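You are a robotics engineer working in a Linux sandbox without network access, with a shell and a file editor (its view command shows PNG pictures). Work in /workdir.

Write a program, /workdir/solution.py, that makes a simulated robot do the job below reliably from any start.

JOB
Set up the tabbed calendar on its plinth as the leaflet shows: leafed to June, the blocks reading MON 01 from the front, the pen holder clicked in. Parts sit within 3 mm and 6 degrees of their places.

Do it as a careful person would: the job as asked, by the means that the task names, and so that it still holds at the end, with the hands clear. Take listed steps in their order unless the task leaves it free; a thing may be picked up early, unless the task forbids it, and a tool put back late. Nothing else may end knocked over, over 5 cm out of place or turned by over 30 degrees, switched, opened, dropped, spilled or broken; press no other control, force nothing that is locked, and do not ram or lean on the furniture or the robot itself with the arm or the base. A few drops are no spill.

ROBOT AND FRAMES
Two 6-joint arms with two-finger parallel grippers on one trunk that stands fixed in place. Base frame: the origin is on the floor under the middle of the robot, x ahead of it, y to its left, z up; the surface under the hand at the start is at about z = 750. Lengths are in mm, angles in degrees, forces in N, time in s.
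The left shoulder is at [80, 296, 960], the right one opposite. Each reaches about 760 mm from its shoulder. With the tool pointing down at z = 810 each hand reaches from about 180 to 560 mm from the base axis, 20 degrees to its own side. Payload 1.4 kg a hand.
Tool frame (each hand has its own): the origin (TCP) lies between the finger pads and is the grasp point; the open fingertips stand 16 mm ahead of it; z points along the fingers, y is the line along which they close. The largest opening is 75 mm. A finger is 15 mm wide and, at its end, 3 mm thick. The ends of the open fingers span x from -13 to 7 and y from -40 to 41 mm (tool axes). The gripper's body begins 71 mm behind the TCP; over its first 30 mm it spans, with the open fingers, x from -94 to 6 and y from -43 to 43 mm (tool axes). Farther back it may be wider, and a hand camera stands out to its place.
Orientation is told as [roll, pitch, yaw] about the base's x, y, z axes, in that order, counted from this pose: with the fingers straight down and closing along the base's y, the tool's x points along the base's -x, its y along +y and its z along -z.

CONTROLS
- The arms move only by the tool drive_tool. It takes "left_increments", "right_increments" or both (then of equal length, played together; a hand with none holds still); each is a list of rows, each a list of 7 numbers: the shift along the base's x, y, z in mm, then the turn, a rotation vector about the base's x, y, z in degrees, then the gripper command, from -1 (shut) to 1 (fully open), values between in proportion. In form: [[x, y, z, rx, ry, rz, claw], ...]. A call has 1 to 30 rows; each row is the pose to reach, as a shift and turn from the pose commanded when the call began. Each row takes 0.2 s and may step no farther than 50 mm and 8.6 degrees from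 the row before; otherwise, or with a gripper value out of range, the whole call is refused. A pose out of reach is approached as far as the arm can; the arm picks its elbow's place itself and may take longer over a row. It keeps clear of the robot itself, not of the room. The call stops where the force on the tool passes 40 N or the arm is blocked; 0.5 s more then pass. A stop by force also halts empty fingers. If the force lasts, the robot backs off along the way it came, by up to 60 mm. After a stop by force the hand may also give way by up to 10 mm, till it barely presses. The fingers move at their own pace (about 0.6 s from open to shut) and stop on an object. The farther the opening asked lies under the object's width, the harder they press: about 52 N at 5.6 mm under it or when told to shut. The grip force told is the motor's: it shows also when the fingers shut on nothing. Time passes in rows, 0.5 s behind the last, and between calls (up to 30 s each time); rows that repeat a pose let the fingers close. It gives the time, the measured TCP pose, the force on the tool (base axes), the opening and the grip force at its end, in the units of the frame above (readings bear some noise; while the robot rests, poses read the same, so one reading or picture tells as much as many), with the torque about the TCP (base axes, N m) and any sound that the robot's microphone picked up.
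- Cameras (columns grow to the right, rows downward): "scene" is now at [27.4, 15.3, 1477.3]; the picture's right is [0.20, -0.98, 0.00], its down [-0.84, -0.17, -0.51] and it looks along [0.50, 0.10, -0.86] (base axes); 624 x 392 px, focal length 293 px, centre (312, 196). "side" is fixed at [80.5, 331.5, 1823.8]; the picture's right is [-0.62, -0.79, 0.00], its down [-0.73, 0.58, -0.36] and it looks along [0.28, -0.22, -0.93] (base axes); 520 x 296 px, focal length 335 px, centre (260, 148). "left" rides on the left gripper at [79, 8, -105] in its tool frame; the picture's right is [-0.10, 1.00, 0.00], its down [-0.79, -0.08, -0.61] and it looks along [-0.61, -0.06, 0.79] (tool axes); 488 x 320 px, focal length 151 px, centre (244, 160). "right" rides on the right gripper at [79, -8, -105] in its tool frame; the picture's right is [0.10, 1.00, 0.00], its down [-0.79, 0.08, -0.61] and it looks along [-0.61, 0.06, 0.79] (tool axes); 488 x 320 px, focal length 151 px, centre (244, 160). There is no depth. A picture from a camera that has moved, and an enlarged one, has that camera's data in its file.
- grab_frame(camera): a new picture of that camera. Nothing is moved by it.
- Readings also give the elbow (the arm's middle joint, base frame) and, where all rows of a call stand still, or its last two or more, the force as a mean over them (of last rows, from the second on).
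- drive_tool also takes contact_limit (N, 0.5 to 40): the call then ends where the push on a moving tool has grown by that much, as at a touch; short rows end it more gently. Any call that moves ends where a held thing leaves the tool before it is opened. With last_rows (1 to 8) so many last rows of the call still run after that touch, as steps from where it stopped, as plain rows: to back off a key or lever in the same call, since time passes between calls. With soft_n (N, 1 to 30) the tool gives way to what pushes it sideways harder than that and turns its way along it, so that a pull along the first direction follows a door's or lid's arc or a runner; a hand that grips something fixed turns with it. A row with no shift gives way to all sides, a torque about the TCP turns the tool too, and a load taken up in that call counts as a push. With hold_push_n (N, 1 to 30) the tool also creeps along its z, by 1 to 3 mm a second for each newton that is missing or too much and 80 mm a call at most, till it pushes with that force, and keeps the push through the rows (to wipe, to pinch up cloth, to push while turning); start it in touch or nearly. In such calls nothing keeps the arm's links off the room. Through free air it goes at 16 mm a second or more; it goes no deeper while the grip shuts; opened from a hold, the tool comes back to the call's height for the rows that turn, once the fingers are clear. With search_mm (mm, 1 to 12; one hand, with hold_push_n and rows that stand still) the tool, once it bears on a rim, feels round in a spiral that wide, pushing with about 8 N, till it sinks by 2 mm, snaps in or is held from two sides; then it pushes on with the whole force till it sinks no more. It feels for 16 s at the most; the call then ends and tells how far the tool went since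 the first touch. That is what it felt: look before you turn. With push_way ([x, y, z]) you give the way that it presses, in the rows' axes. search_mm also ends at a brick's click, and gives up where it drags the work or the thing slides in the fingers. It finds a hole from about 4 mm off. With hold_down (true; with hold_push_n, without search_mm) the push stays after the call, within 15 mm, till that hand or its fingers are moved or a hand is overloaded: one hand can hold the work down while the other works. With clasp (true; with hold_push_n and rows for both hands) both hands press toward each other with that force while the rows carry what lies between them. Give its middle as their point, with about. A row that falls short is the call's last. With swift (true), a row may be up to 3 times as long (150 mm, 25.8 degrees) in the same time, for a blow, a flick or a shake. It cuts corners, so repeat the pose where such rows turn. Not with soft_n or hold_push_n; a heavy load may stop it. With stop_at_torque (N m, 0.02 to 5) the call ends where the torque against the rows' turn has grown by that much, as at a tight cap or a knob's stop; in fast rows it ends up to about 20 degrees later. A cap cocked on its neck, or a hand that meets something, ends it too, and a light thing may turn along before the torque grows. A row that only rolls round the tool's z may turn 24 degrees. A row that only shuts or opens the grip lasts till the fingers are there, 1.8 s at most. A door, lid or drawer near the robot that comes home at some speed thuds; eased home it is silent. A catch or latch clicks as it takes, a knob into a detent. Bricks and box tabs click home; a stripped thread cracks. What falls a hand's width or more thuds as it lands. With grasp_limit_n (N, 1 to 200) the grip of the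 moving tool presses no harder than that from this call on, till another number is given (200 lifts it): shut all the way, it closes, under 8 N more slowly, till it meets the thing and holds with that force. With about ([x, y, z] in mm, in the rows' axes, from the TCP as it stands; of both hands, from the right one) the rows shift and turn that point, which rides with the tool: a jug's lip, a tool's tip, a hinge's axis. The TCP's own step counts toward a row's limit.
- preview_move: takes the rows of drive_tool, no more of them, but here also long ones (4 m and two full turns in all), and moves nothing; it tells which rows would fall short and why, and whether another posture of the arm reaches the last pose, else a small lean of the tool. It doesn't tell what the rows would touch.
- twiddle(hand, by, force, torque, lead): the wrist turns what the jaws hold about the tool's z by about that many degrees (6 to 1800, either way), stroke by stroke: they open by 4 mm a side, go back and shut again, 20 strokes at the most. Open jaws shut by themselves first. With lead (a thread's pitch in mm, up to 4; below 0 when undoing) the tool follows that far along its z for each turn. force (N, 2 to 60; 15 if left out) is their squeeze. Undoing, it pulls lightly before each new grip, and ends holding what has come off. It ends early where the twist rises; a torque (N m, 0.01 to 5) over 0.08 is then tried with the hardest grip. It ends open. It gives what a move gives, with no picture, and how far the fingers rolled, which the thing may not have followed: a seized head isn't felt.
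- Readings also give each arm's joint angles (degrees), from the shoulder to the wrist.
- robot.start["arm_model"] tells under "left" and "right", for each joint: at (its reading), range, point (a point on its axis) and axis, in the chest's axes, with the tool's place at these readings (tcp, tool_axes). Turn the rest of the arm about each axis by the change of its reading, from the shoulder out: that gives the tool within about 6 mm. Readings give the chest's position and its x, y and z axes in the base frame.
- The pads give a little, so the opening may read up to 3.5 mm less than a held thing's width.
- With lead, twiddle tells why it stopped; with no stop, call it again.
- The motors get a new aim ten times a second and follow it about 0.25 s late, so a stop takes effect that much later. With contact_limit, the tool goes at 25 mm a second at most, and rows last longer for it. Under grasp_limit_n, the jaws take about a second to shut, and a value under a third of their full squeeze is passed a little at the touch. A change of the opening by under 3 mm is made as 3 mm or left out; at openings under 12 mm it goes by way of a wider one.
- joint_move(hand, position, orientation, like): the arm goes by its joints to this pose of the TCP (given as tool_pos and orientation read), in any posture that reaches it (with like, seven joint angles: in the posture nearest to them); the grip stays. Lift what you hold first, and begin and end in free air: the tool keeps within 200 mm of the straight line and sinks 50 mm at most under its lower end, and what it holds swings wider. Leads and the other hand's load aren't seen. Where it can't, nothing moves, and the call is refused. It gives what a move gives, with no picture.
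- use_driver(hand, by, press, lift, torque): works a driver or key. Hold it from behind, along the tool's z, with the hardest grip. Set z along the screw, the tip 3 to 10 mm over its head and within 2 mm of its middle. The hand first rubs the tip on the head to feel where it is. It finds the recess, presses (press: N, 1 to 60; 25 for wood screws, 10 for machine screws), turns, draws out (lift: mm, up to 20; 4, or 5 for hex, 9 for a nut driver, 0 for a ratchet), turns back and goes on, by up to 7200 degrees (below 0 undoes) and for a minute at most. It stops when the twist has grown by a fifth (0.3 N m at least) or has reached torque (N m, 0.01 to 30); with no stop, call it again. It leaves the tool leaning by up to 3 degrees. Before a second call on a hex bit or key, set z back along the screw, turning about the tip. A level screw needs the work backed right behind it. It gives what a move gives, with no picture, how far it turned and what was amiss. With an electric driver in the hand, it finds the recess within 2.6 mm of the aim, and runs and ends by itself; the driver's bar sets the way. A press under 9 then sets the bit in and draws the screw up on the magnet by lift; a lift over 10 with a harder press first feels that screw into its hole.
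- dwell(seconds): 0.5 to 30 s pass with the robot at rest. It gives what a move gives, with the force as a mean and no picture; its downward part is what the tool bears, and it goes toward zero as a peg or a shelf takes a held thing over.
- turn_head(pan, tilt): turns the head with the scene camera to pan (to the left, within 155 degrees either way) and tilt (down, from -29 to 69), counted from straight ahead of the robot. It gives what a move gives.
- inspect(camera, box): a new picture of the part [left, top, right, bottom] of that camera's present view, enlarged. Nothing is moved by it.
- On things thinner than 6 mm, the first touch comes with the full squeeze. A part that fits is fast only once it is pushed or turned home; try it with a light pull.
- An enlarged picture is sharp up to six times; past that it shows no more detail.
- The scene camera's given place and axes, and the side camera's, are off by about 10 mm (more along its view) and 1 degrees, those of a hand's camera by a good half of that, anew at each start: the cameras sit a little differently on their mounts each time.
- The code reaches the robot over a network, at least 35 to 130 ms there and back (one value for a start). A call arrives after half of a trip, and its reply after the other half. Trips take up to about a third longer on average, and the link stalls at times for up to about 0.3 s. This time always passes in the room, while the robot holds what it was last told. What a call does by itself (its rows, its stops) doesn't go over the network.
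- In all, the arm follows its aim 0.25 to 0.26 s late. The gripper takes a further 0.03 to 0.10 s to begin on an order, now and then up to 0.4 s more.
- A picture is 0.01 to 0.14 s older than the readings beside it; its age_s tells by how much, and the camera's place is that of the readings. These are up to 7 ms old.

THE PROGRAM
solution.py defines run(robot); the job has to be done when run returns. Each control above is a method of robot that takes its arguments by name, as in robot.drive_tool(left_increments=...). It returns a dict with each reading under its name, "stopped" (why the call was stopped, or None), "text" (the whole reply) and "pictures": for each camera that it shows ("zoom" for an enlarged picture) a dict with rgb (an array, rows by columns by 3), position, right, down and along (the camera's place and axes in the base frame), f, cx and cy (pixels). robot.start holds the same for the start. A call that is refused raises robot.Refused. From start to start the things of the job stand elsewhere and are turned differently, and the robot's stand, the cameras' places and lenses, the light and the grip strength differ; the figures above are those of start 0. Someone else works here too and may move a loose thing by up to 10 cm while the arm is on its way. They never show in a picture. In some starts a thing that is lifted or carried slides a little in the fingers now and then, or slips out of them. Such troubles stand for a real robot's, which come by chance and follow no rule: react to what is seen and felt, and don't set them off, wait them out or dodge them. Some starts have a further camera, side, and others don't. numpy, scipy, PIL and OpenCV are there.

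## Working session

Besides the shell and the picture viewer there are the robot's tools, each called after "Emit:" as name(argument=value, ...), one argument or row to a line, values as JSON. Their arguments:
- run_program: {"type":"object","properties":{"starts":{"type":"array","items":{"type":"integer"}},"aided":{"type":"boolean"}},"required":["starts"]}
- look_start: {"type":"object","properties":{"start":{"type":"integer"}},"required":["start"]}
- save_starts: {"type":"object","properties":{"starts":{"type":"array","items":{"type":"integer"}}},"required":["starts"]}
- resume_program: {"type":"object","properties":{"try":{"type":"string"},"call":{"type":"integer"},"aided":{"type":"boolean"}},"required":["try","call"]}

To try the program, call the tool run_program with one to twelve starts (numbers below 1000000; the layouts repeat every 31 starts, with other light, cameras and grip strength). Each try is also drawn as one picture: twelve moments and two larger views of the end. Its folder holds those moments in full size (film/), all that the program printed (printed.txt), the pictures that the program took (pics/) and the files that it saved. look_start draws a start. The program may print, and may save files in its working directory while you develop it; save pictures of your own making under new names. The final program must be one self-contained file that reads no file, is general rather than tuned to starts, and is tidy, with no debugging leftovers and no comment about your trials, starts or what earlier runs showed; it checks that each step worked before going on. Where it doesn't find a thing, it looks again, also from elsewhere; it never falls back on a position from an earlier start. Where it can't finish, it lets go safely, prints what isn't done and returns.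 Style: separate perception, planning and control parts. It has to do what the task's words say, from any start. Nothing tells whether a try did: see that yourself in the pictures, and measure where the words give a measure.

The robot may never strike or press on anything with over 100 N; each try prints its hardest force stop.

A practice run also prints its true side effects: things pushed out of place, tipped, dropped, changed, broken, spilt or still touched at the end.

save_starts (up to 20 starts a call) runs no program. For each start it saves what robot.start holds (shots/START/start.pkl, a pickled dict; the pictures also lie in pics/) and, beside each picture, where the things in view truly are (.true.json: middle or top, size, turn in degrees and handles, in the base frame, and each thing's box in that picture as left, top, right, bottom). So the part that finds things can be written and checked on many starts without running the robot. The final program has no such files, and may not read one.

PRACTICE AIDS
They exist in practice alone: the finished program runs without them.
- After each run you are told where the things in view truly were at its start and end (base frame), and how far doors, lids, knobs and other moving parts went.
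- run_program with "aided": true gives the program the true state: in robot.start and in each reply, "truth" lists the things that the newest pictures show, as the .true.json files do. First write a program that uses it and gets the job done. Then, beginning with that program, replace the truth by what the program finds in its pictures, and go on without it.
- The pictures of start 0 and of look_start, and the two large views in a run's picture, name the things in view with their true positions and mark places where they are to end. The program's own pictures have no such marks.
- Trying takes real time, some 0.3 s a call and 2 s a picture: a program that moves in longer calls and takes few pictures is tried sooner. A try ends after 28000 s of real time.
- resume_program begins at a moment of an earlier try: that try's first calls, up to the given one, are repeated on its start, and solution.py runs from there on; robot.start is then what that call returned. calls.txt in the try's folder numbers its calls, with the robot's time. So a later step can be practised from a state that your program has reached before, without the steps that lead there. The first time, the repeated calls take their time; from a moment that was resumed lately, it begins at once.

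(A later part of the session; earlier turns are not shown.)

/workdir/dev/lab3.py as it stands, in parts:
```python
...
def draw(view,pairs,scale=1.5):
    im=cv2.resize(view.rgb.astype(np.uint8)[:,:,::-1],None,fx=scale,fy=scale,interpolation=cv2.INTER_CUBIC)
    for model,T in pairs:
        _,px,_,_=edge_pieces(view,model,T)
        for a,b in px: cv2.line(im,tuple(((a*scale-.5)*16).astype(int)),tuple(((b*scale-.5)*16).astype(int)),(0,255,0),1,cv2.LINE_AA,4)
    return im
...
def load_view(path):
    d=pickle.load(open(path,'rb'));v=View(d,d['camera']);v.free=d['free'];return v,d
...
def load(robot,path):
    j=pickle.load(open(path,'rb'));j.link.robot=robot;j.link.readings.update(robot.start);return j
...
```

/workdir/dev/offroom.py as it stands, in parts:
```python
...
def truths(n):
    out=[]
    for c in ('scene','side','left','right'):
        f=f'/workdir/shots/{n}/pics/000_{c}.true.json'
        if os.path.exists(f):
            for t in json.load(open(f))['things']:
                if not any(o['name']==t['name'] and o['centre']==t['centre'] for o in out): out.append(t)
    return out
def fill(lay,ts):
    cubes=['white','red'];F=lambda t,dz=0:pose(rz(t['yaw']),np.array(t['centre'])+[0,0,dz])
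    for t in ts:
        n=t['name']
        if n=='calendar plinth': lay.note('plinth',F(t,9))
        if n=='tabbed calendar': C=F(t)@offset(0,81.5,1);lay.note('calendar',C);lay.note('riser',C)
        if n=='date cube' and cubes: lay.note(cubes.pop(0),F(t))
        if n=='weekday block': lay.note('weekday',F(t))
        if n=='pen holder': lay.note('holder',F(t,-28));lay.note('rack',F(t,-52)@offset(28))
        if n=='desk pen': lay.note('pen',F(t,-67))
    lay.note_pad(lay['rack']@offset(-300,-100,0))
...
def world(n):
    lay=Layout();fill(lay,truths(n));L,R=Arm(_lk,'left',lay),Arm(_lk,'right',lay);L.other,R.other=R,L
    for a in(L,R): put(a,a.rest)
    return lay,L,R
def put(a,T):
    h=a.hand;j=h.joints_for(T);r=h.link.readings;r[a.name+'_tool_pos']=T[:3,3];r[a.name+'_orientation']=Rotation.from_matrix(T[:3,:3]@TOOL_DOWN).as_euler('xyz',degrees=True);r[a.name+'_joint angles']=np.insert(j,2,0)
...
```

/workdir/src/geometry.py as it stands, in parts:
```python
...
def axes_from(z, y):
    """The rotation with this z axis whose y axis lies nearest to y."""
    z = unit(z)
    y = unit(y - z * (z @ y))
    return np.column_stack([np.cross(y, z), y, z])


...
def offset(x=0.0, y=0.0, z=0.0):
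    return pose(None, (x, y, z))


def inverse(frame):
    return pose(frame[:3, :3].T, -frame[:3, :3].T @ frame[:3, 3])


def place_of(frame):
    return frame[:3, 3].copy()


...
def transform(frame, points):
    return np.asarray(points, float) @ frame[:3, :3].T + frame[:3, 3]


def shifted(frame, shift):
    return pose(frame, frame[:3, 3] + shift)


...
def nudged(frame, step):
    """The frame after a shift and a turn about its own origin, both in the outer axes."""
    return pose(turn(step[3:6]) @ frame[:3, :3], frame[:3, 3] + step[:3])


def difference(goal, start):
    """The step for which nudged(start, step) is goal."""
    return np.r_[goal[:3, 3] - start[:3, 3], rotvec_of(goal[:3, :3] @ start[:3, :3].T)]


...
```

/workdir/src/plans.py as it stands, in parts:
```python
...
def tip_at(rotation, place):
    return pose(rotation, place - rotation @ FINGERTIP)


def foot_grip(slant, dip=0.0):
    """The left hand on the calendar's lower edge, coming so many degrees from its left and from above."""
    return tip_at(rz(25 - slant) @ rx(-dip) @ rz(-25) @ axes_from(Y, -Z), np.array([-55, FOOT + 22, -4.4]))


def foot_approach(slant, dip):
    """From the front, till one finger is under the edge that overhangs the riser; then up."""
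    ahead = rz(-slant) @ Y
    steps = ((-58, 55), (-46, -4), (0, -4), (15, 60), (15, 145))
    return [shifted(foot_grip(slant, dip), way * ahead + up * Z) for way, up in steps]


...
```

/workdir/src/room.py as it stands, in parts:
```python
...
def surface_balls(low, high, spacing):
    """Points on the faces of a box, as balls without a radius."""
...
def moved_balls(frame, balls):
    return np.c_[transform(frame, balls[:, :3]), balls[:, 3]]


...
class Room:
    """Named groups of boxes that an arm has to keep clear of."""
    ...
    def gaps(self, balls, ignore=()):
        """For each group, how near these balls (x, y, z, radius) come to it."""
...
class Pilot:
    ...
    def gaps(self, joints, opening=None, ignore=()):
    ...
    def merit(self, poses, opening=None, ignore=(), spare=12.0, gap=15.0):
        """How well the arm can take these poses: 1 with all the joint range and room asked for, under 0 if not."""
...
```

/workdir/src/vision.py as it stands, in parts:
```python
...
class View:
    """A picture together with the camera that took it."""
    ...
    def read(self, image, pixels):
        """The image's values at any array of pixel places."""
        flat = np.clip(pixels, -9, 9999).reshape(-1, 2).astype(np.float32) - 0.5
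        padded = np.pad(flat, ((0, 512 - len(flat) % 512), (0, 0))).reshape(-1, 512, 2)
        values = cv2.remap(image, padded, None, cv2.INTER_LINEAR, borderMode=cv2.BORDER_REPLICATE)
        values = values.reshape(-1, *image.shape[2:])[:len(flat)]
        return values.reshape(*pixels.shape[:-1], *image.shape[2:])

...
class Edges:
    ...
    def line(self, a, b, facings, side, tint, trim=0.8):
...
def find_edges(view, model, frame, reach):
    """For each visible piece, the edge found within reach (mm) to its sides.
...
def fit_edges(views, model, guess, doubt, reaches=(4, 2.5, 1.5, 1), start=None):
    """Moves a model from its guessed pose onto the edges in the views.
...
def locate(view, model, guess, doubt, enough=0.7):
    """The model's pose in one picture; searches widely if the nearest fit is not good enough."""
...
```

View /tmp/a.png

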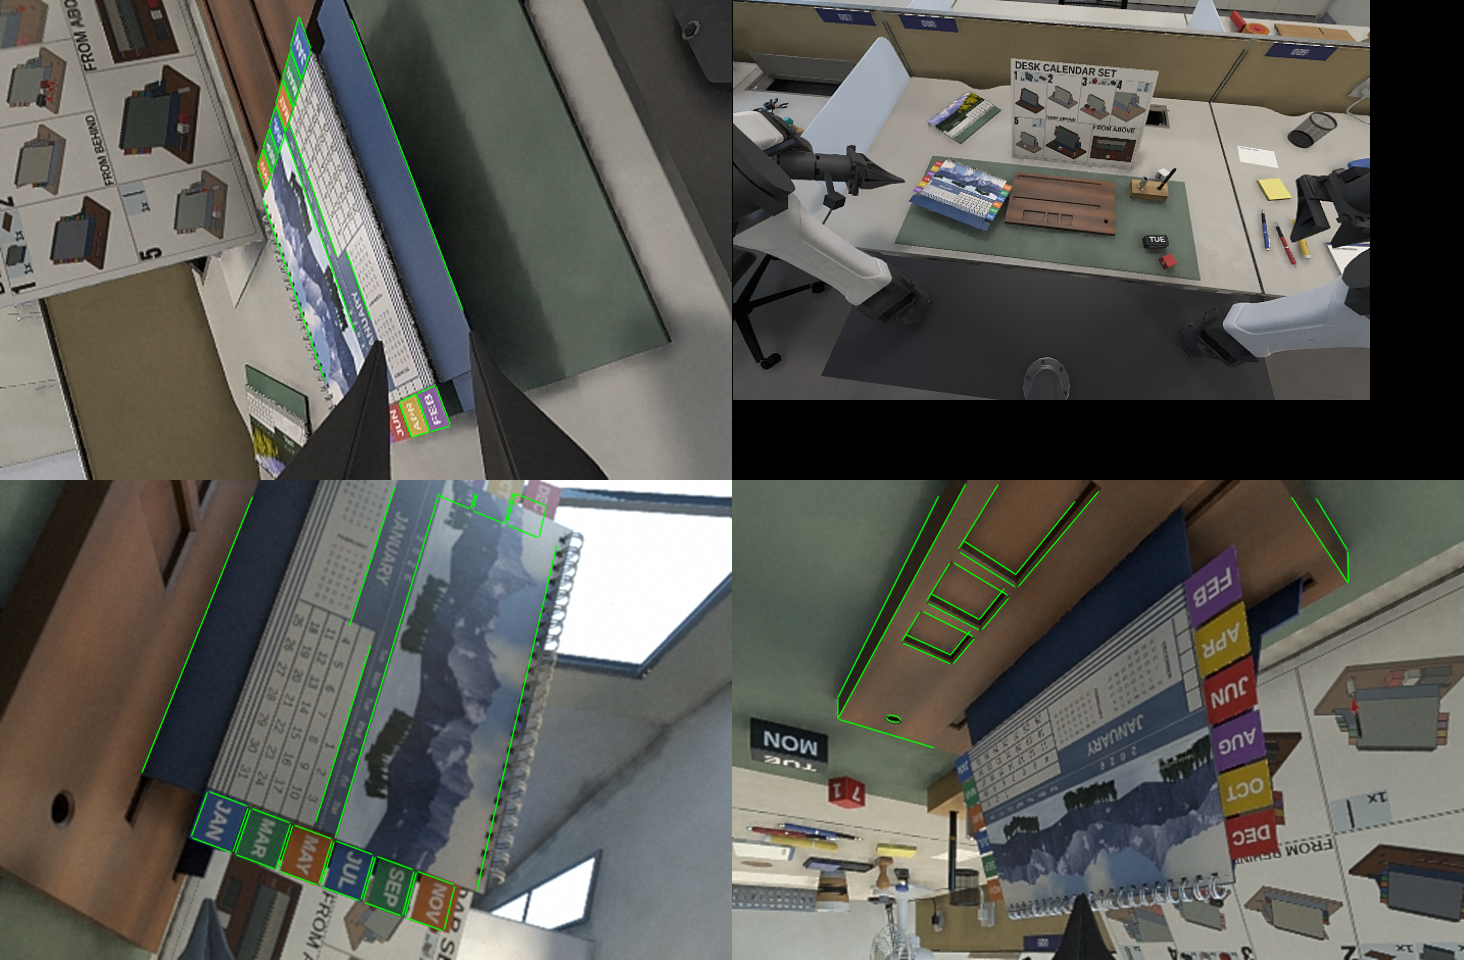

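```bash
cd /workdir && cat > /tmp/t6.py <<'E'
from lab3 import *
ims=[]
for f in ('030_start3/view_042','027_start3/view_027','030_start3/view_027','030_start3/view_026','030_start3/view_025','030_start12/view_026'):
    v,d=load_view(f'runs/{f}.pkl');M=CALENDAR_EDGES[0];g=d['guess'];print(f,d['doubt'],'was',difference(d['frame'],g))
    for k in (1,2,3.5):
        t=time.time();fit=locate(v,M,g,np.array(d['doubt'])*k,0.9);print('  ',k,round(fit.support,2),fit.count,difference(fit.frame,g),round(time.time()-t,2))
    ims.append(draw(v,[(M,fit.frame)],1.2))
cv2.imwrite('/tmp/a.png',np.vstack([np.hstack(ims[:3]),np.hstack(ims[3:])]))
E
./py /tmp/t6.py; grep -E "take_by|lift_cal" runs/030_start3/log.txt
```

```text
030_start3/view_042 [4.6 4.2 4.4 1.  1.  1. ] was [ 8.1  2.  -5.2 -0.7  0.9 -0.9]
   1 0.53 55 [ 8.1  2.  -5.2 -0.7  0.9 -0.9] 0.59
   2 0.62 63 [10.7  2.7 -5.2 -0.3  2.7 -0. ] 0.63
   3.5 0.58 59 [10.8  2.7 -5.2 -0.3  2.7 -0. ] 0.7
027_start3/view_027 [4.3 4.3 4.2 1.  1.1 1. ] was [ 2.4  9.7 -7.2  2.1  1.5 -0.1]
   1 0.6 51 [ 2.4  9.7 -7.2  2.1  1.5 -0.1] 0.66
   2 0.6 51 [ 2.8 10.7 -7.5  2.3  1.6 -0. ] 0.65
   3.5 0.63 58 [ 9.4 18.1 -3.7  2.3  1.6 -0. ] 0.76
030_start3/view_027 [4.5 4.8 4.5 1.  1.1 1.1] was [-2.8  6.8 -1.4  0.1  1.3  0.7]
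   1 0.83 98 [-2.8  6.8 -1.4  0.1  1.3  0.7] 0.55
   2 0.83 98 [-3.1  7.  -1.3  0.2  1.3  0.8] 0.57
   3.5 0.83 97 [-3.2  7.  -1.3  0.2  1.4  0.9] 0.57
030_start3/view_026 [14.5 14.4  7.2  2.   2.   5. ] was [-1.2 -3.1 -0.4 -0.1  0.3 -0.6]
   1 0.93 107 [-1.2 -3.1 -0.4 -0.1  0.3 -0.6] 0.14
   2 0.93 107 [-1.2 -3.1 -0.4 -0.1  0.3 -0.5] 0.14
   3.5 0.93 107 [-1.2 -3.1 -0.4 -0.1  0.3 -0.5] 0.16
030_start3/view_025 [4.4 4.3 4.4 1.  1.  1. ] was [ 0.9 -2.  -1.3  0.1  0.1 -0.2]
   1 0.32 30 [-13.2  -1.1  -1.    0.6  -3.2   0.4] 0.55
   2 0.32 31 [-13.2  -1.5  -1.    0.7  -3.3   0.6] 0.56
   3.5 0.33 30 [-13.3  -1.2  -0.9   0.8  -3.3   0.6] 0.61
030_start12/view_026 [4.5 5.1 4.4 1.  1.1 1.1] was [-3.7 -1.1 -2.5 -0.3  1.2 -0. ]
   1 0.89 84 [-3.6 -1.1 -2.5 -0.3  1.2 -0. ] 0.5
   2 0.88 83 [-3.8 -1.  -2.6 -0.3  1.2 -0. ] 0.53
   3.5 0.88 83 [-3.8 -1.  -2.6 -0.3  1.2  0. ] 0.53
 [26] lift_calendar 0.93 107 [-1.2 -3.1 -0.4 -0.1  0.3 -0.6] sp [0.2 0.2 0.3]
 [27] lift_calendar 0.83 98 [-2.8  6.8 -1.4  0.1  1.3  0.7] sp [0.6 0.3 0.3]
 [28] take_by_rings 0.76 93 [-3.7 -7.5 -5.   0.6  0.6 -1.3] sp [0.2 0.3 0.6]
 [29] take_by_rings 0.63 82 [ 3.1 -3.5 -3.5  1.   0.4 -0.3] sp [0.3 0.3 0.2]
```

View /tmp/a.png

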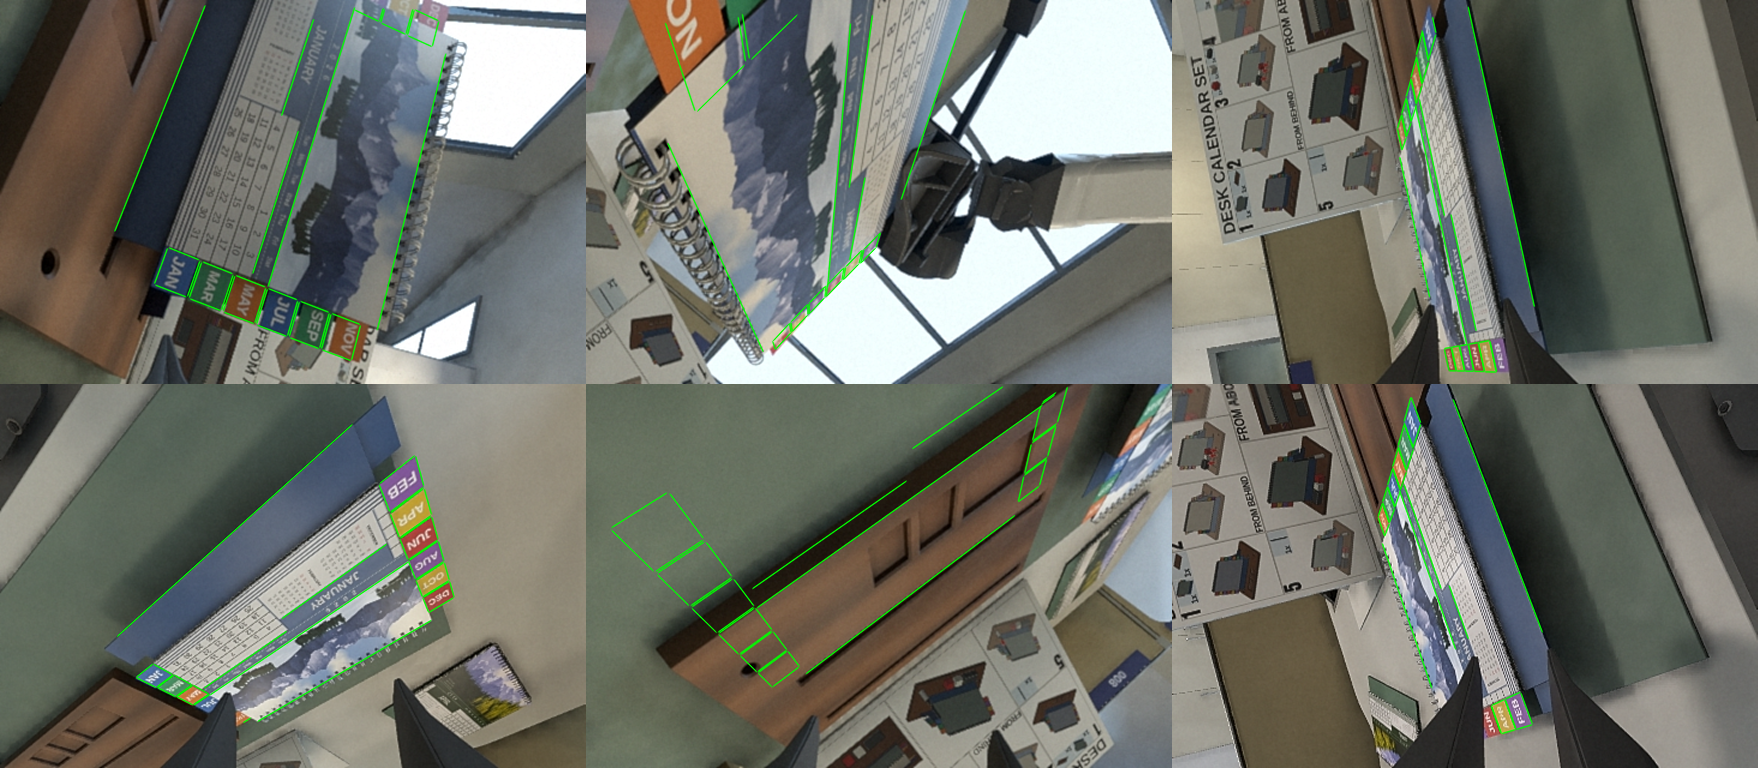

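```bash
cd /workdir && cat shots/3/pics/000_right.json | tr -d ' \n'; echo; cat shots/3/pics/000_left.json| tr -d ' \n'; echo; for n in $(seq 0 19); do python3 -c "
import pickle;s=pickle.load(open('shots/$n/start.pkl','rb'))['pictures'];print($n,[(k,round(p['f'],1),p['cx'],p['cy'],p['rgb'].shape[:2]) for k,p in s.items()], list(s['left'].keys()) if $n==0 else '')"; done | cut -c1-260 | head -8; cat > /tmp/t7.py <<'E'
from lab3 import *
for f,M in [(f'030_start3/view_{k:03d}',PLINTH_EDGES) for k in (13,15,20,22,24)]+[(f'030_start3/view_{k:03d}',CALENDAR_EDGES[0]) for k in (26,28,29,42)]:
    v,d=load_view(f'runs/{f}.pkl');g=d['frame'];f0=v.focal;out=[]
    for s in (0.9,0.94,0.97,1,1.03,1.06,1.1):
        v.focal=f0*s;gg=shifted(g,(s-1)*((place_of(g)-v.eye)@v.camera[:3,2])*v.camera[:3,2]);fit=locate(v,M,gg,np.array(d['doubt'])*2,0.9);out.append(f'{fit.support:.2f}')
    print(f,round(f0,1),v.centre,v.size,*out)
E
./py /tmp/t7.py
```

```text
{"position":[183.7,-474.2,1080.6],"right":[-0.0962,0.9953,-0.0123],"down":[0.7862,0.0835,0.6123],"along":[0.6104,0.0492,-0.7905],"f":150.6,"cx":244.0,"cy":160.0,"age_s":0.048}
{"position":[217.8,163.5,1078.9],"right":[0.0986,0.9951,0.0077],"down":[0.7829,-0.0824,0.6167],"along":[0.6143,-0.0548,-0.7872],"f":150.6,"cx":244.0,"cy":160.0,"age_s":0.042}
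0 [('scene', 293.1, 312.0, 196.0, (392, 624)), ('right', 150.6, 244.0, 160.0, (320, 488)), ('left', 150.6, 244.0, 160.0, (320, 488)), ('side', 334.9, 260.0, 148.0, (296, 520))] ['position', 'right', 'down', 'along', 'f', 'cx', 'cy', 'age_s', 'rgb']
1 [('scene', 305.8, 312.0, 196.0, (392, 624)), ('right', 150.6, 244.0, 160.0, (320, 488)), ('left', 150.6, 244.0, 160.0, (320, 488)), ('side', 360.7, 260.0, 148.0, (296, 520))] 
2 [('scene', 263.5, 312.0, 196.0, (392, 624)), ('right', 150.6, 244.0, 160.0, (320, 488)), ('left', 150.6, 244.0, 160.0, (320, 488)), ('side', 350.5, 260.0, 148.0, (296, 520))] 
3 [('scene', 248.2, 312.0, 196.0, (392, 624)), ('right', 150.6, 244.0, 160.0, (320, 488)), ('left', 150.6, 244.0, 160.0, (320, 488)), ('side', 340.9, 260.0, 148.0, (296, 520))] 
4 [('scene', 313.9, 312.0, 196.0, (392, 624)), ('right', 150.6, 244.0, 160.0, (320, 488)), ('left', 150.6, 244.0, 160.0, (320, 488)), ('side', 328.2, 260.0, 148.0, (296, 520))] 
5 [('scene', 311.5, 312.0, 196.0, (392, 624)), ('right', 150.6, 244.0, 160.0, (320, 488)), ('left', 150.6, 244.0, 160.0, (320, 488)), ('side', 406.6, 260.0, 148.0, (296, 520))] 
6 [('scene', 298.6, 312.0, 196.0, (392, 624)), ('right', 150.6, 244.0, 160.0, (320, 488)), ('left', 150.6, 244.0, 160.0, (320, 488)), ('side', 359.9, 260.0, 148.0, (296, 520))] 
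7 [('scene', 244.1, 312.0, 196.0, (392, 624)), ('right', 150.6, 244.0, 160.0, (320, 488)), ('left', 150.6, 244.0, 160.0, (320, 488)), ('side', 385.4, 260.0, 148.0, (296, 520))] 
030_start3/view_013 301.2 [233. 320.] [488 320] 0.63 0.66 0.71 0.75 0.66 0.61 0.65
030_start3/view_015 309.0 [244.  328.2] [488 320] 0.62 0.73 0.73 0.75 0.66 0.60 0.59
030_start3/view_020 311.0 [251.2 330.3] [488 320] 0.54 0.63 0.68 0.66 0.62 0.58 0.52
030_start3/view_022 329.6 [284.5 320.8] [488 320] 0.48 0.54 0.56 0.59 0.50 0.44 0.40
030_start3/view_024 278.4 [279.1 295.8] [488 320] 0.56 0.64 0.66 0.63 0.60 0.54 0.51
030_start3/view_026 260.5 [255.2 276.8] [488 320] 0.72 0.77 0.81 0.92 0.90 0.83 0.80
030_start3/view_028 272.3 [199.7 289.3] [488 320] 0.62 0.62 0.66 0.78 0.70 0.69 0.63
030_start3/view_029 341.8 [370. 295.] [488 320] 0.53 0.60 0.60 0.63 0.60 0.56 0.50
030_start3/view_042 283.5 [145.2 301.2] [488 320] 0.57 0.58 0.57 0.57 0.60 0.58 0.57
```

```bash
cd /workdir && cat > /tmp/t7.py <<'E'
from lab3 import *
def project(self,points):
    local=(np.asarray(points,float)-self.eye)@self.camera[:3,:3];p=local[...,:2]/np.maximum(local[...,2:],1.0);r2=np.minimum((p**2).sum(-1,keepdims=True),4)
    return p*(1+self.k*r2)*self.focal+self.centre
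View.project=project
for f,M in [(f'030_start3/view_{k:03d}',PLINTH_EDGES) for k in (2,13,15,20,22,24)]+[(f'030_start3/view_{k:03d}',CALENDAR_EDGES[0]) for k in (26,28,29,42)]+[(f'030_start12/view_{k:03d}',PLINTH_EDGES) for k in (12,14,19,21)]:
    v,d=load_view(f'runs/{f}.pkl');g=d['frame'];out=[]
    for k in (-.06,-.04,-.02,-.01,0,.01,.02,.04):
        v.k=k;fit=locate(v,M,g,np.array(d['doubt'])*2,0.8);out.append(f'{fit.support:.2f}')
    print(f,*out)
E
./py /tmp/t7.py; ./dbg 030_start3 2 1.2 dbg_022 dbg_029
```

```text
030_start3/view_002 0.90 0.90 0.90 0.90 0.90 0.90 0.90 0.90
030_start3/view_013 0.62 0.70 0.73 0.76 0.75 0.75 0.71 0.64
030_start3/view_015 0.57 0.62 0.70 0.74 0.75 0.71 0.69 0.64
030_start3/view_020 0.66 0.65 0.65 0.65 0.66 0.66 0.66 0.68
030_start3/view_022 0.42 0.48 0.54 0.55 0.59 0.60 0.59 0.53
030_start3/view_024 0.53 0.57 0.60 0.61 0.63 0.68 0.66 0.59
030_start3/view_026 0.90 0.94 0.95 0.94 0.92 0.89 0.75 0.68
030_start3/view_028 0.66 0.68 0.74 0.76 0.78 0.71 0.67 0.63
030_start3/view_029 0.60 0.61 0.61 0.62 0.63 0.62 0.64 0.62
030_start3/view_042 0.59 0.61 0.56 0.60 0.57 0.61 0.63 0.64
030_start12/view_012 0.59 0.68 0.83 0.94 0.92 0.85 0.80 0.69
030_start12/view_014 0.63 0.70 0.76 0.76 0.77 0.76 0.75 0.68
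030_start12/view_019 0.71 0.78 0.83 0.84 0.83 0.84 0.81 0.80
030_start12/view_021 0.72 0.76 0.78 0.77 0.79 0.76 0.76 0.73
dbg_022_calibrate.png dbg_029_take_by_rings.png
```

View /tmp/a.png

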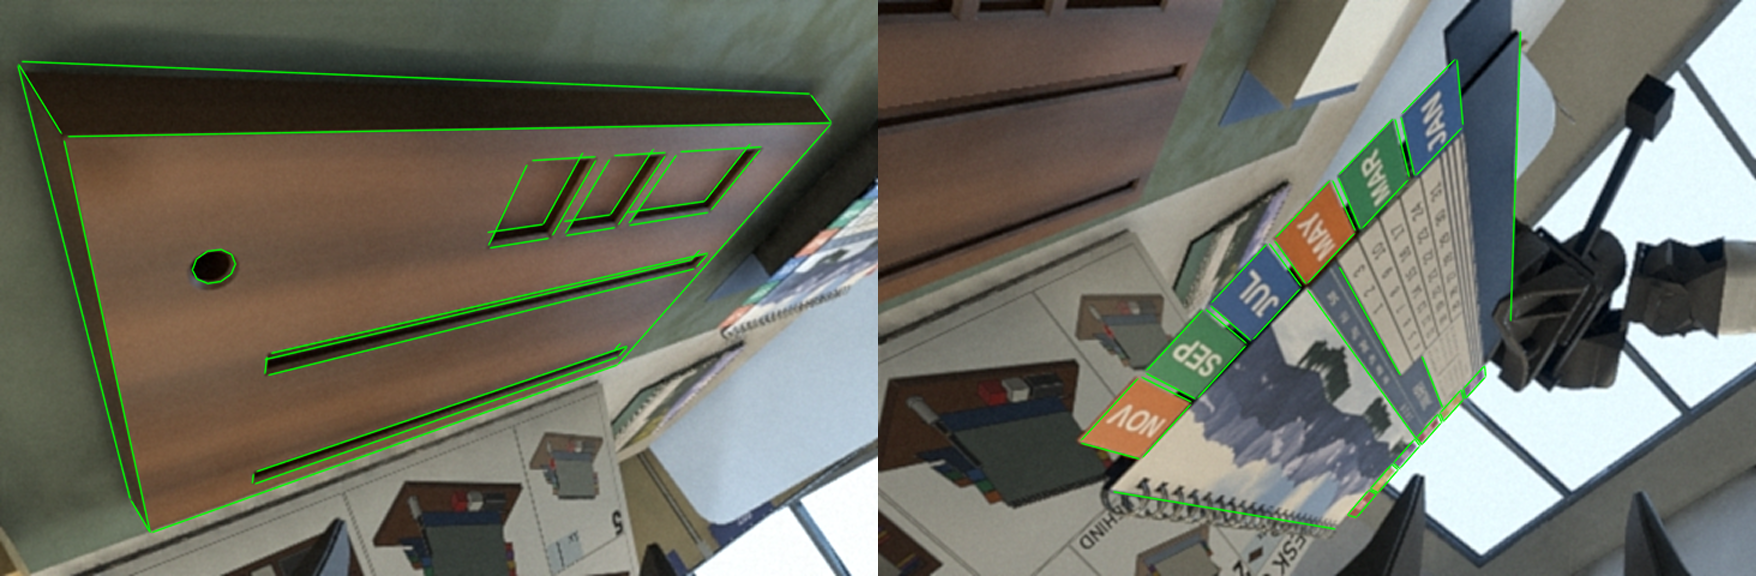

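```bash
cd /workdir && cat > /tmp/t6.py <<'E'
from lab3 import *
v,d=load_view('runs/030_start3/view_042.pkl');M=CALENDAR_EDGES[0];g=d['guess'];rng=np.random.default_rng(0);res=[]
px=np.array([[208,310],[191,358],[143,293],[484,415],[575,55]])/1.5
P=np.array([[109,-138.5,4.7],[133,-138.5,4.7],[109,FOOT,-1.8],[109,0,1],[-109,0,1]])
from scipy.optimize import least_squares
r=least_squares(lambda s:(v.project(transform(nudged(g,s),P))-px).ravel(),np.zeros(6));print(r.x,r.fun)
f=fit_edges([v],M,g,np.array(d['doubt'])*3,start=nudged(g,r.x));print(f.support,f.count,difference(f.frame,g))
for k in range(150):
    s=nudged(g,rng.normal(0,1,6)*[10,10,10,3,3,3]);h=fit_edges([v],M,g,np.array(d['doubt'])*3,start=s,reaches=(10,6,4,2.5,1.5,1));res.append(h)
res.sort(key=lambda h:-h.count)
for h in res[:150:10]: print(round(h.support,2),h.count,difference(h.frame,g))
cv2.imwrite('/tmp/a.png',np.hstack([draw(v,[(M,f.frame)],1.8),draw(v,[(M,res[0].frame)],1.8)]))
E
./py /tmp/t6.py
```

```text
[ 1.9 -0.3 -1.5  0.2 -0.6 -0.3] [ 0.5  0.4 -0.1 -0.4 -0.3  0.1 -0.  -0.   0.  -0. ]
0.6159592259912391 60 [ 0.9  0.7 -3.5 -0.4 -1.5 -0.2]
0.56 62 [ 4.6 -0.3 -4.5 -1.  -0.3 -2.2]
0.56 62 [ 4.6 -0.3 -4.5 -1.  -0.3 -2.2]
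0.63 61 [ 0.8  0.8 -3.5 -0.4 -1.6 -0.2]
0.57 58 [10.9  2.7 -5.2 -0.3  2.8 -0. ]
0.59 53 [-5.6  0.2 -2.6 -0.3 -4.  -0. ]
0.51 47 [-12.3  -1.   -1.7  -0.5  -6.5  -0.5]
0.47 39 [-15.3  18.7  -1.5  -0.4  -7.5  -0.1]
0.25 31 [ 0.8 -6.9 -8.1  1.6 -6.3 -7.8]
0.29 28 [ 0.9 -8.6  4.1 -1.1  8.5 -1.6]
0.28 26 [ 0.6 -0.8  4.3 -0.3  0.3  0.1]
0.23 23 [ -2.2 -15.9   5.7  -2.8   8.2  -5.2]
0.24 22 [ -9.5 -23.9 -11.5   2.8   8.   -8.1]
0.23 19 [ 2.9 13.5  3.9 -0.8 11.2 -1.2]
0.13 15 [  2.  -10.  -12.4   5.4  -3.7  -5. ]
0.11 11 [ 17.6 -11.2  14.6  -6.3   1.9   2.4]
```

View /tmp/a.png

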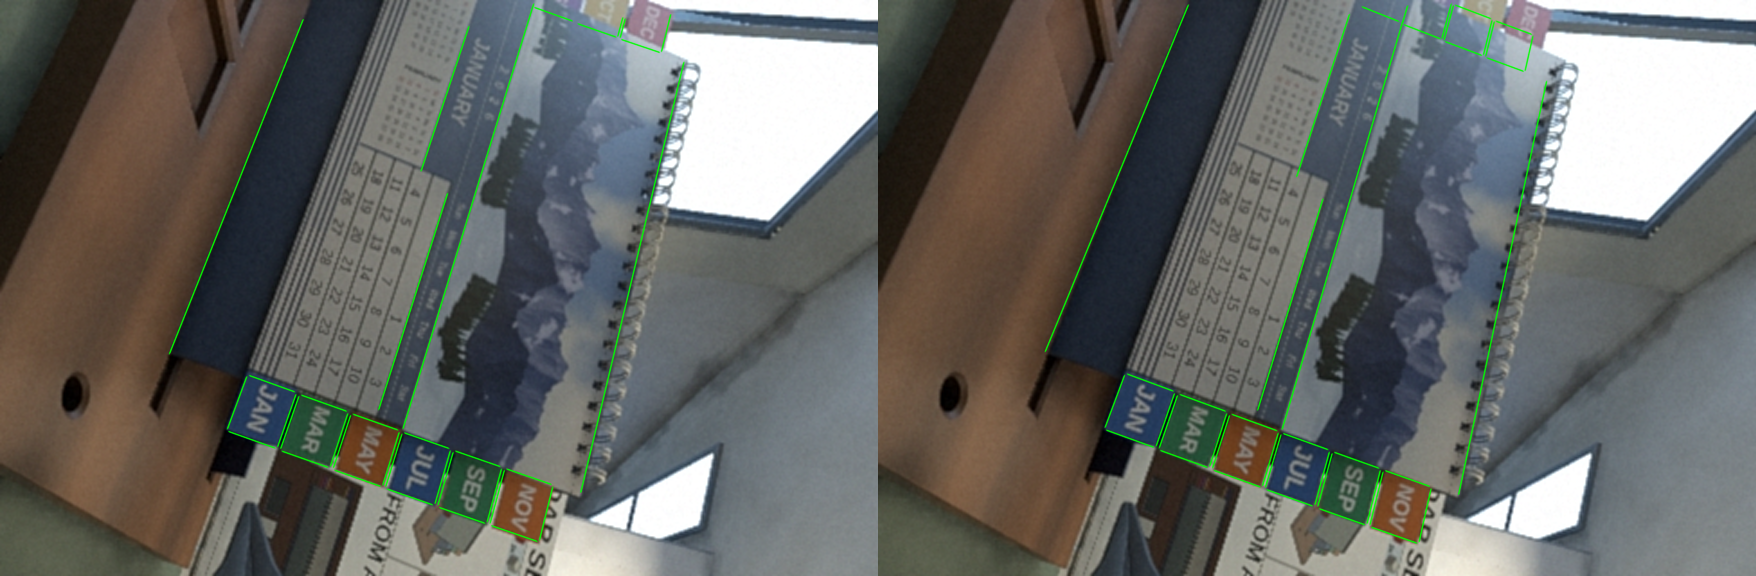

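```bash
cd /workdir && cat > /tmp/t6.py <<'E'
from lab3 import *
v,d=load_view('runs/030_start3/view_042.pkl');M=CALENDAR_EDGES[0];g=nudged(d['guess'],np.array([1.9,-.3,-1.5,.2,-.6,-.3]))
def rect(v,T,x0,x1,y0,y1,z,s=4):
    gx,gy=np.meshgrid(np.arange(x0,x1,1/s),np.arange(y1,y0,-1/s));zz=z(gy) if callable(z) else z+0*gx
    im=v.read(v.rgb,v.project(transform(T,np.stack([gx,gy,zz],-1)))).clip(0,255).astype(np.uint8)[:,:,::-1].copy()
    for y in range(-180,20,20): cv2.line(im,(0,int((y1-y)*s)),(12,int((y1-y)*s)),(0,255,255));cv2.putText(im,str(y),(14,int((y1-y)*s)+4),0,.4,(0,255,255))
    return im
z=lambda y:np.where(y>-139,1+3.7*y/-138.5,-1.8)
ims=[rect(v,g,20,140,-182,14,z)]
for f,x0,x1 in (('030_start3/view_029',20,140),('030_start3/view_040',-140,-20),('030_start3/view_026',-140,-20)):
    v,d=load_view(f'runs/{f}.pkl');ims.append(rect(v,d['frame'],x0,x1,-182,14,z))
cv2.imwrite('/tmp/a.png',np.hstack(ims))
E
./py /tmp/t6.py
```

```text
(no output)
```

View /tmp/a.png

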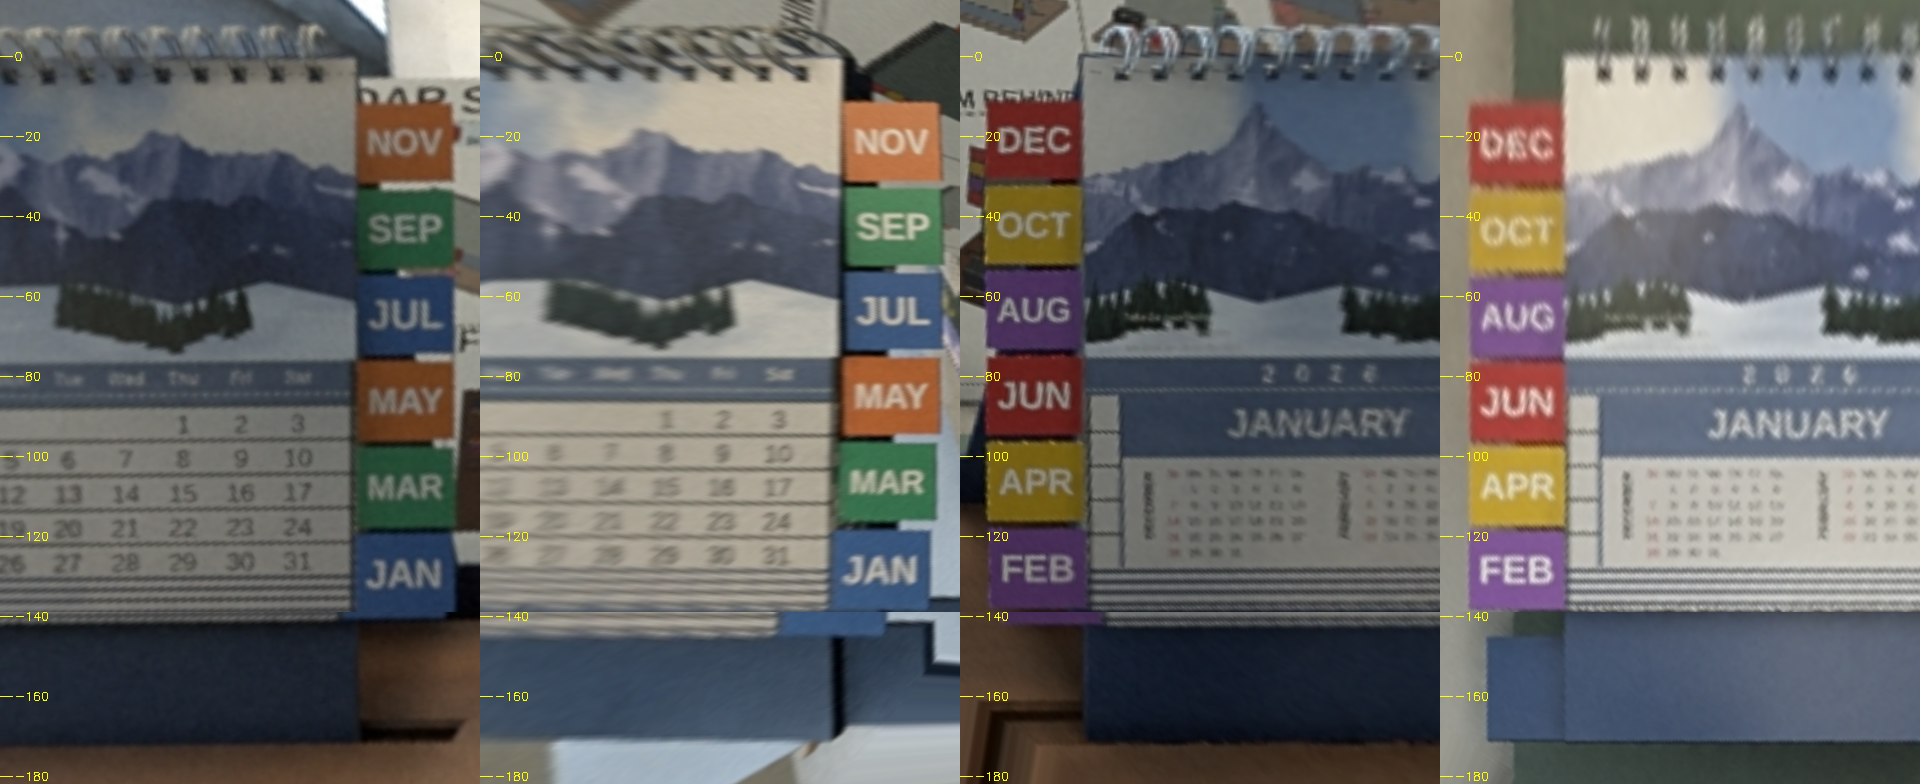

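```bash
cd /workdir && cat > /tmp/t6.py <<'E'
from lab3 import *
import collections,glob
M=CALENDAR_EDGES[0]
def kind(p):
    x,y,z=p
    if abs(x)<108.5: return f'y{y:.0f}'
    s='R' if x>0 else 'L'
    if abs(x)<109.5: return s+'base'
    if abs(x)>132.5: return s+'end'
    return s+('low' if abs((y-PAGE_FOOT+1)%TAB_PITCH-1)<.5 else 'top')
for f in ('030_start3/view_042','030_start3/view_029','030_start3/view_028','030_start3/view_040','030_start3/view_026','030_start3/view_027','030_start12/view_026'):
    v,d=load_view(f'runs/{f}.pkl');T=d['frame']
    if '042' in f: T=fit_edges([v],M,nudged(d['guess'],np.array([1.9,-.3,-1.5,.2,-.6,-.3])),[1,1,1,.3,.3,.3],reaches=(1.5,1)).frame
    mid,found,n,clear=find_edges(v,M,T,1.5);loc=transform(inverse(T),mid);miss=((found-v.project(mid))*n).sum(-1);G=collections.defaultdict(list)
    for p,m,c in zip(loc,miss,clear): G[kind(p)].append((m,c))
    print(f[4:],place_of(inverse(T)@v.camera).round(),' '.join(f"{k}:{len(a)}/{np.median(np.array(a)[:,0]):.1f}~{np.array(a)[:,0].std():.1f}/c{np.mean(np.array(a)[:,1]):.1f}" for k,a in sorted(G.items())))
E
./py /tmp/t6.py
```

```text
start3/view_042 [ 199. -116.  187.] Lbase:3/-3.5~0.2/c0.0 Llow:1/0.0~0.0/c0.2 Ltop:3/1.3~2.3/c0.2 Rbase:6/-0.0~0.3/c0.9 Rend:6/-0.1~0.3/c1.0 Rlow:12/-0.1~0.9/c1.0 Rtop:12/-0.3~0.6/c1.0 y-0:4/-1.5~2.2/c0.4 y-100:5/-3.5~0.0/c0.0 y-171:12/-0.2~0.5/c1.0 y-75:14/-1.6~1.2/c0.9 y-86:7/1.6~1.8/c0.9 y0:11/-3.5~1.9/c0.1
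start3/view_029 [278. -53.  91.] Lbase:6/0.1~0.1/c0.7 Lend:6/0.4~0.2/c0.7 Llow:12/1.7~0.7/c0.4 Ltop:12/-0.3~1.5/c0.6 Rbase:6/-0.5~0.7/c1.0 Rend:6/-0.3~0.9/c0.9 Rlow:12/0.7~0.9/c0.9 Rtop:12/-0.1~0.9/c0.9 y-0:4/-0.5~2.1/c0.7 y-100:6/0.0~0.1/c1.0 y-171:15/0.2~1.2/c0.4 y-75:15/-0.5~0.4/c1.0 y-86:7/0.8~0.3/c1.0 y0:11/-0.7~2.3/c0.5
start3/view_028 [164. -21. 238.] Lbase:5/-0.1~0.5/c0.8 Lend:5/0.2~0.3/c0.9 Llow:10/1.2~0.4/c0.9 Ltop:11/-0.2~0.8/c1.0 Rbase:6/-0.3~0.8/c1.0 Rend:6/0.3~0.5/c1.0 Rlow:12/0.8~0.6/c1.0 Rtop:12/-0.7~1.1/c0.8 y-0:5/-0.3~0.5/c1.0 y-100:6/0.0~0.1/c1.0 y-171:15/0.1~0.7/c0.6 y-75:15/-0.3~0.2/c1.0 y-86:7/0.5~0.1/c1.0 y0:8/-0.1~0.4/c0.7
start3/view_040 [-223.  -19.  202.] Lbase:6/-0.1~0.4/c1.0 Lend:6/-0.1~0.2/c1.0 Llow:12/0.7~0.5/c1.0 Ltop:12/-0.4~1.3/c0.8 Rbase:6/0.4~0.2/c0.7 Rend:6/0.1~0.4/c0.9 Rlow:12/0.8~0.6/c0.9 Rtop:12/-0.8~0.6/c0.9 y-100:6/0.6~0.2/c1.0 y-171:15/0.1~0.2/c1.0 y-75:15/-0.4~0.2/c1.0 y-86:7/0.4~0.1/c1.0 y0:11/0.3~2.1/c0.4
start3/view_026 [ -77. -249.  221.] Lbase:6/0.1~0.1/c1.0 Lend:6/-0.0~0.1/c1.0 Llow:12/0.3~0.4/c1.0 Ltop:12/0.0~0.5/c1.0 Rbase:3/0.1~0.1/c0.9 Rend:3/-0.9~0.2/c1.0 Rlow:8/-0.0~0.3/c1.0 Rtop:7/-0.2~0.1/c1.0 y-0:4/-0.2~0.3/c1.0 y-100:6/0.6~0.0/c1.0 y-171:15/0.0~0.1/c0.9 y-75:15/-0.6~0.2/c1.0 y-86:7/0.7~0.0/c1.0 y0:11/-0.0~0.2/c1.0
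start3/view_027 [-104. -323.  116.] Lbase:5/-0.1~0.2/c0.9 Lend:5/-0.0~0.2/c0.9 Llow:10/-0.4~1.1/c0.7 Ltop:12/-0.5~0.4/c0.9 Rbase:6/-0.3~0.5/c0.7 Rend:6/-0.1~0.3/c1.0 Rlow:12/-0.0~0.5/c0.8 Rtop:12/-0.6~0.3/c1.0 y-0:2/1.4~0.1/c0.9 y-100:6/0.1~0.1/c1.0 y-171:13/0.0~0.2/c0.8 y-75:15/-0.3~0.3/c1.0 y-86:7/0.1~0.0/c1.0 y0:9/0.5~0.6/c1.0
start12/view_026 [-122. -297.  141.] Lbase:2/-0.1~0.0/c0.9 Lend:2/-0.1~0.0/c0.9 Llow:6/0.2~0.2/c0.8 Ltop:4/-0.2~0.2/c0.9 Rbase:6/-0.1~0.4/c0.8 Rend:6/-0.1~0.2/c1.0 Rlow:12/-0.1~0.3/c0.9 Rtop:12/-0.5~0.2/c1.0 y-0:1/1.8~0.0/c1.0 y-100:3/0.2~0.0/c1.0 y-171:12/-0.0~0.1/c1.0 y-75:11/-0.1~0.2/c1.0 y-86:7/0.4~0.0/c1.0 y0:11/1.5~1.0/c1.0
```

```bash
cd /workdir && cat > /tmp/t8.py <<'E'
from offroom import *
import glob
for f in glob.glob('runs/*/view_*.pkl'):
    d=pickle.load(open(f,'rb'))
    m=[t for t in d.get('truth',[]) if 'memo' in t['name']]
    if m: print(f,m[0],[t for t in d['truth'] if t['name']=='tabbed calendar'][0]);break
for n in range(20):
    m=[t for t in truths(n) if 'memo' in t['name']]
    if m: lay,_,_=world(n);print(n,m[0]['size'],transform(inverse(lay['calendar']),m[0]['centre']));break
R=Room();I=np.eye(4)
R.put('board',I,([-109,FOOT,-7],[109,0,-1.8]),([-128.5,FOOT,-7],[128.5,-144.5,-4.4]),([-133,-138.5,-1.8],[133,0,4.7]));R.put('pad',I,([-999,-999,-99],[999,999,-40]));R.put('riser',I,*SHAPES['riser'])
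F=np.concatenate([surface_balls([np.interp(-z,[-16,3,58],[-11,-25,-60]),0,z],[5,np.interp(-z,[-16,13,60],[3,8,28]),z],3) for z in np.arange(16,-60,-3.)])
def clear(T,o):
    f=F+[0,o/2,0,0];a=R.gaps(moved_balls(T,f));b=R.gaps(moved_balls(T,np.r_[f*[1,-1,1,1],PALM_BALLS]));return f"lo:{a['board']:.0f} pad:{min(a['pad'],b['pad']):.0f} ris:{a['riser']:.0f} up:{b['board']:.0f}"
for sl,dip in((40,30),(32,30),(48,30),(32,37),(40,44)):
    print(sl,dip,'old',clear(foot_approach(sl,dip)[2],32),end=' | ')
    for x0,ins,drop,o in((-75,15,24,50),(-85,16,24,50)):
        T=tip_at(foot_grip(sl,dip)[:3,:3],np.array([x0,FOOT+ins,-drop-4.4+2]))@offset(y=-o/2);print(clear(T,o),end=' | ')
    print()
E
./py /tmp/t8.py
```

```text
40 30 old lo:-1 pad:10 ris:12 up:-1 | lo:3 pad:9 ris:12 up:11 | lo:4 pad:9 ris:15 up:11 | 
32 30 old lo:3 pad:10 ris:14 up:-1 | lo:6 pad:9 ris:13 up:11 | lo:6 pad:9 ris:16 up:11 | 
48 30 old lo:-2 pad:10 ris:11 up:-1 | lo:1 pad:9 ris:11 up:11 | lo:1 pad:9 ris:14 up:11 | 
32 37 old lo:0 pad:14 ris:15 up:-2 | lo:3 pad:9 ris:13 up:7 | lo:3 pad:9 ris:16 up:7 | 
40 44 old lo:-3 pad:16 ris:16 up:-3 | lo:-1 pad:9 ris:12 up:3 | lo:-1 pad:9 ris:16 up:3 | 
```

```bash
cd /workdir && cat >> /tmp/t8.py <<'E'
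print()
W=[world(n) for n in (0,1,2,3,5,8,12,13,14,16,19)]
for dip in (18,22,26,30,35):
  for sl in (24,32,40,48):
    for tw in (25,):
        rot=rz(tw-sl)@rx(-dip)@rz(-tw)@axes_from(Y,-Z);T=tip_at(rot,np.array([-80,FOOT+13,-28]))@offset(y=-25);ah=rz(-sl)@Y
        ps=[shifted(T,w*ah+u*Z) for w,u in((-45,65),(-35,0),(0,0),(15,60),(15,145))]
        print(dip,sl,tw,clear(T,50),' '.join(f"{L.merit([lay['calendar']@p for p in ps],50,('calendar','riser','desk'),spare=8,gap=14):4.1f}" for lay,L,_ in W))
E
./py /tmp/t8.py | tail -20
```

```text
18 24 25 lo:16 pad:-1 ris:17 up:14  1.0  1.0 -0.8  1.0  1.0 -0.4  1.0 -0.8  1.0  1.0 -0.9
18 32 25 lo:14 pad:-1 ris:16 up:14  0.6  1.0 -0.1  1.0  1.0  0.1  1.0 -0.4  1.0  0.9  1.0
18 40 25 lo:12 pad:-1 ris:15 up:14 -9.0  0.6  1.0  1.0 -9.0  1.0  0.9  0.4 -9.0 -9.0  1.0
18 48 25 lo:10 pad:-1 ris:14 up:14 -9.0 -9.0  1.0 -0.3 -9.0  0.9 -0.3  0.9 -9.0 -9.0  1.0
22 24 25 lo:15 pad:3 ris:17 up:12  1.0  1.0 -0.6  1.0  1.0 -0.2  1.0 -0.4  1.0  1.0  0.3
22 32 25 lo:12 pad:3 ris:16 up:12  1.0  1.0  1.0  1.0  1.0  1.0  1.0 -0.3  1.0  1.0  1.0
22 40 25 lo:10 pad:3 ris:15 up:12 -9.0  1.0  1.0  1.0 -0.3  1.0  1.0  0.5 -9.0  0.0  1.0
22 48 25 lo:8 pad:3 ris:14 up:12 -9.0 -9.0  1.0  0.3 -9.0  0.8  0.3  1.0 -9.0 -9.0  1.0
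26 24 25 lo:13 pad:6 ris:17 up:11  1.0  1.0 -0.3  1.0  1.0  0.1  1.0 -0.1  1.0  1.0  1.0
26 32 25 lo:11 pad:6 ris:16 up:11  1.0  1.0  1.0  1.0  1.0  1.0  1.0  0.3  1.0  1.0  1.0
26 40 25 lo:8 pad:6 ris:15 up:11 -9.0  1.0  1.0  1.0  0.2  1.0  1.0  0.8  0.0  0.6  1.0
26 48 25 lo:6 pad:6 ris:14 up:11 -9.0  0.1  1.0  0.3 -9.0  0.7  0.5  0.7 -9.0 -9.0  1.0
30 24 25 lo:12 pad:8 ris:17 up:9  1.0  1.0  0.1  1.0  1.0  0.4  1.0 -1.2  1.0  1.0  1.0
30 32 25 lo:9 pad:8 ris:16 up:9  1.0  1.0  1.0  1.0  1.0  1.0  1.0  0.5  1.0  1.0  1.0
30 40 25 lo:6 pad:8 ris:15 up:9 -0.0  1.0  1.0  1.0  0.7  1.0  1.0  1.0  0.4  1.0  1.0
30 48 25 lo:3 pad:8 ris:14 up:9 -9.0  0.4  1.0  0.1 -9.0  0.6  0.5  0.4 -9.0 -0.2  1.0
35 24 25 lo:10 pad:8 ris:17 up:6  1.0  1.0  0.8  1.0  1.0  1.0  1.0 -0.9  1.0  1.0  1.0
35 32 25 lo:6 pad:8 ris:16 up:6  1.0  1.0  1.0  1.0  1.0  1.0  1.0  0.8  1.0  1.0  1.0
35 40 25 lo:3 pad:8 ris:15 up:6  0.4  1.0  1.0  1.0  1.0  1.0  1.0  1.0  0.6  1.0  1.0
35 48 25 lo:0 pad:8 ris:14 up:6 -9.0 -0.1  0.8 -0.1 -9.0  0.3  0.6  0.2 -9.0  0.1  1.0
```

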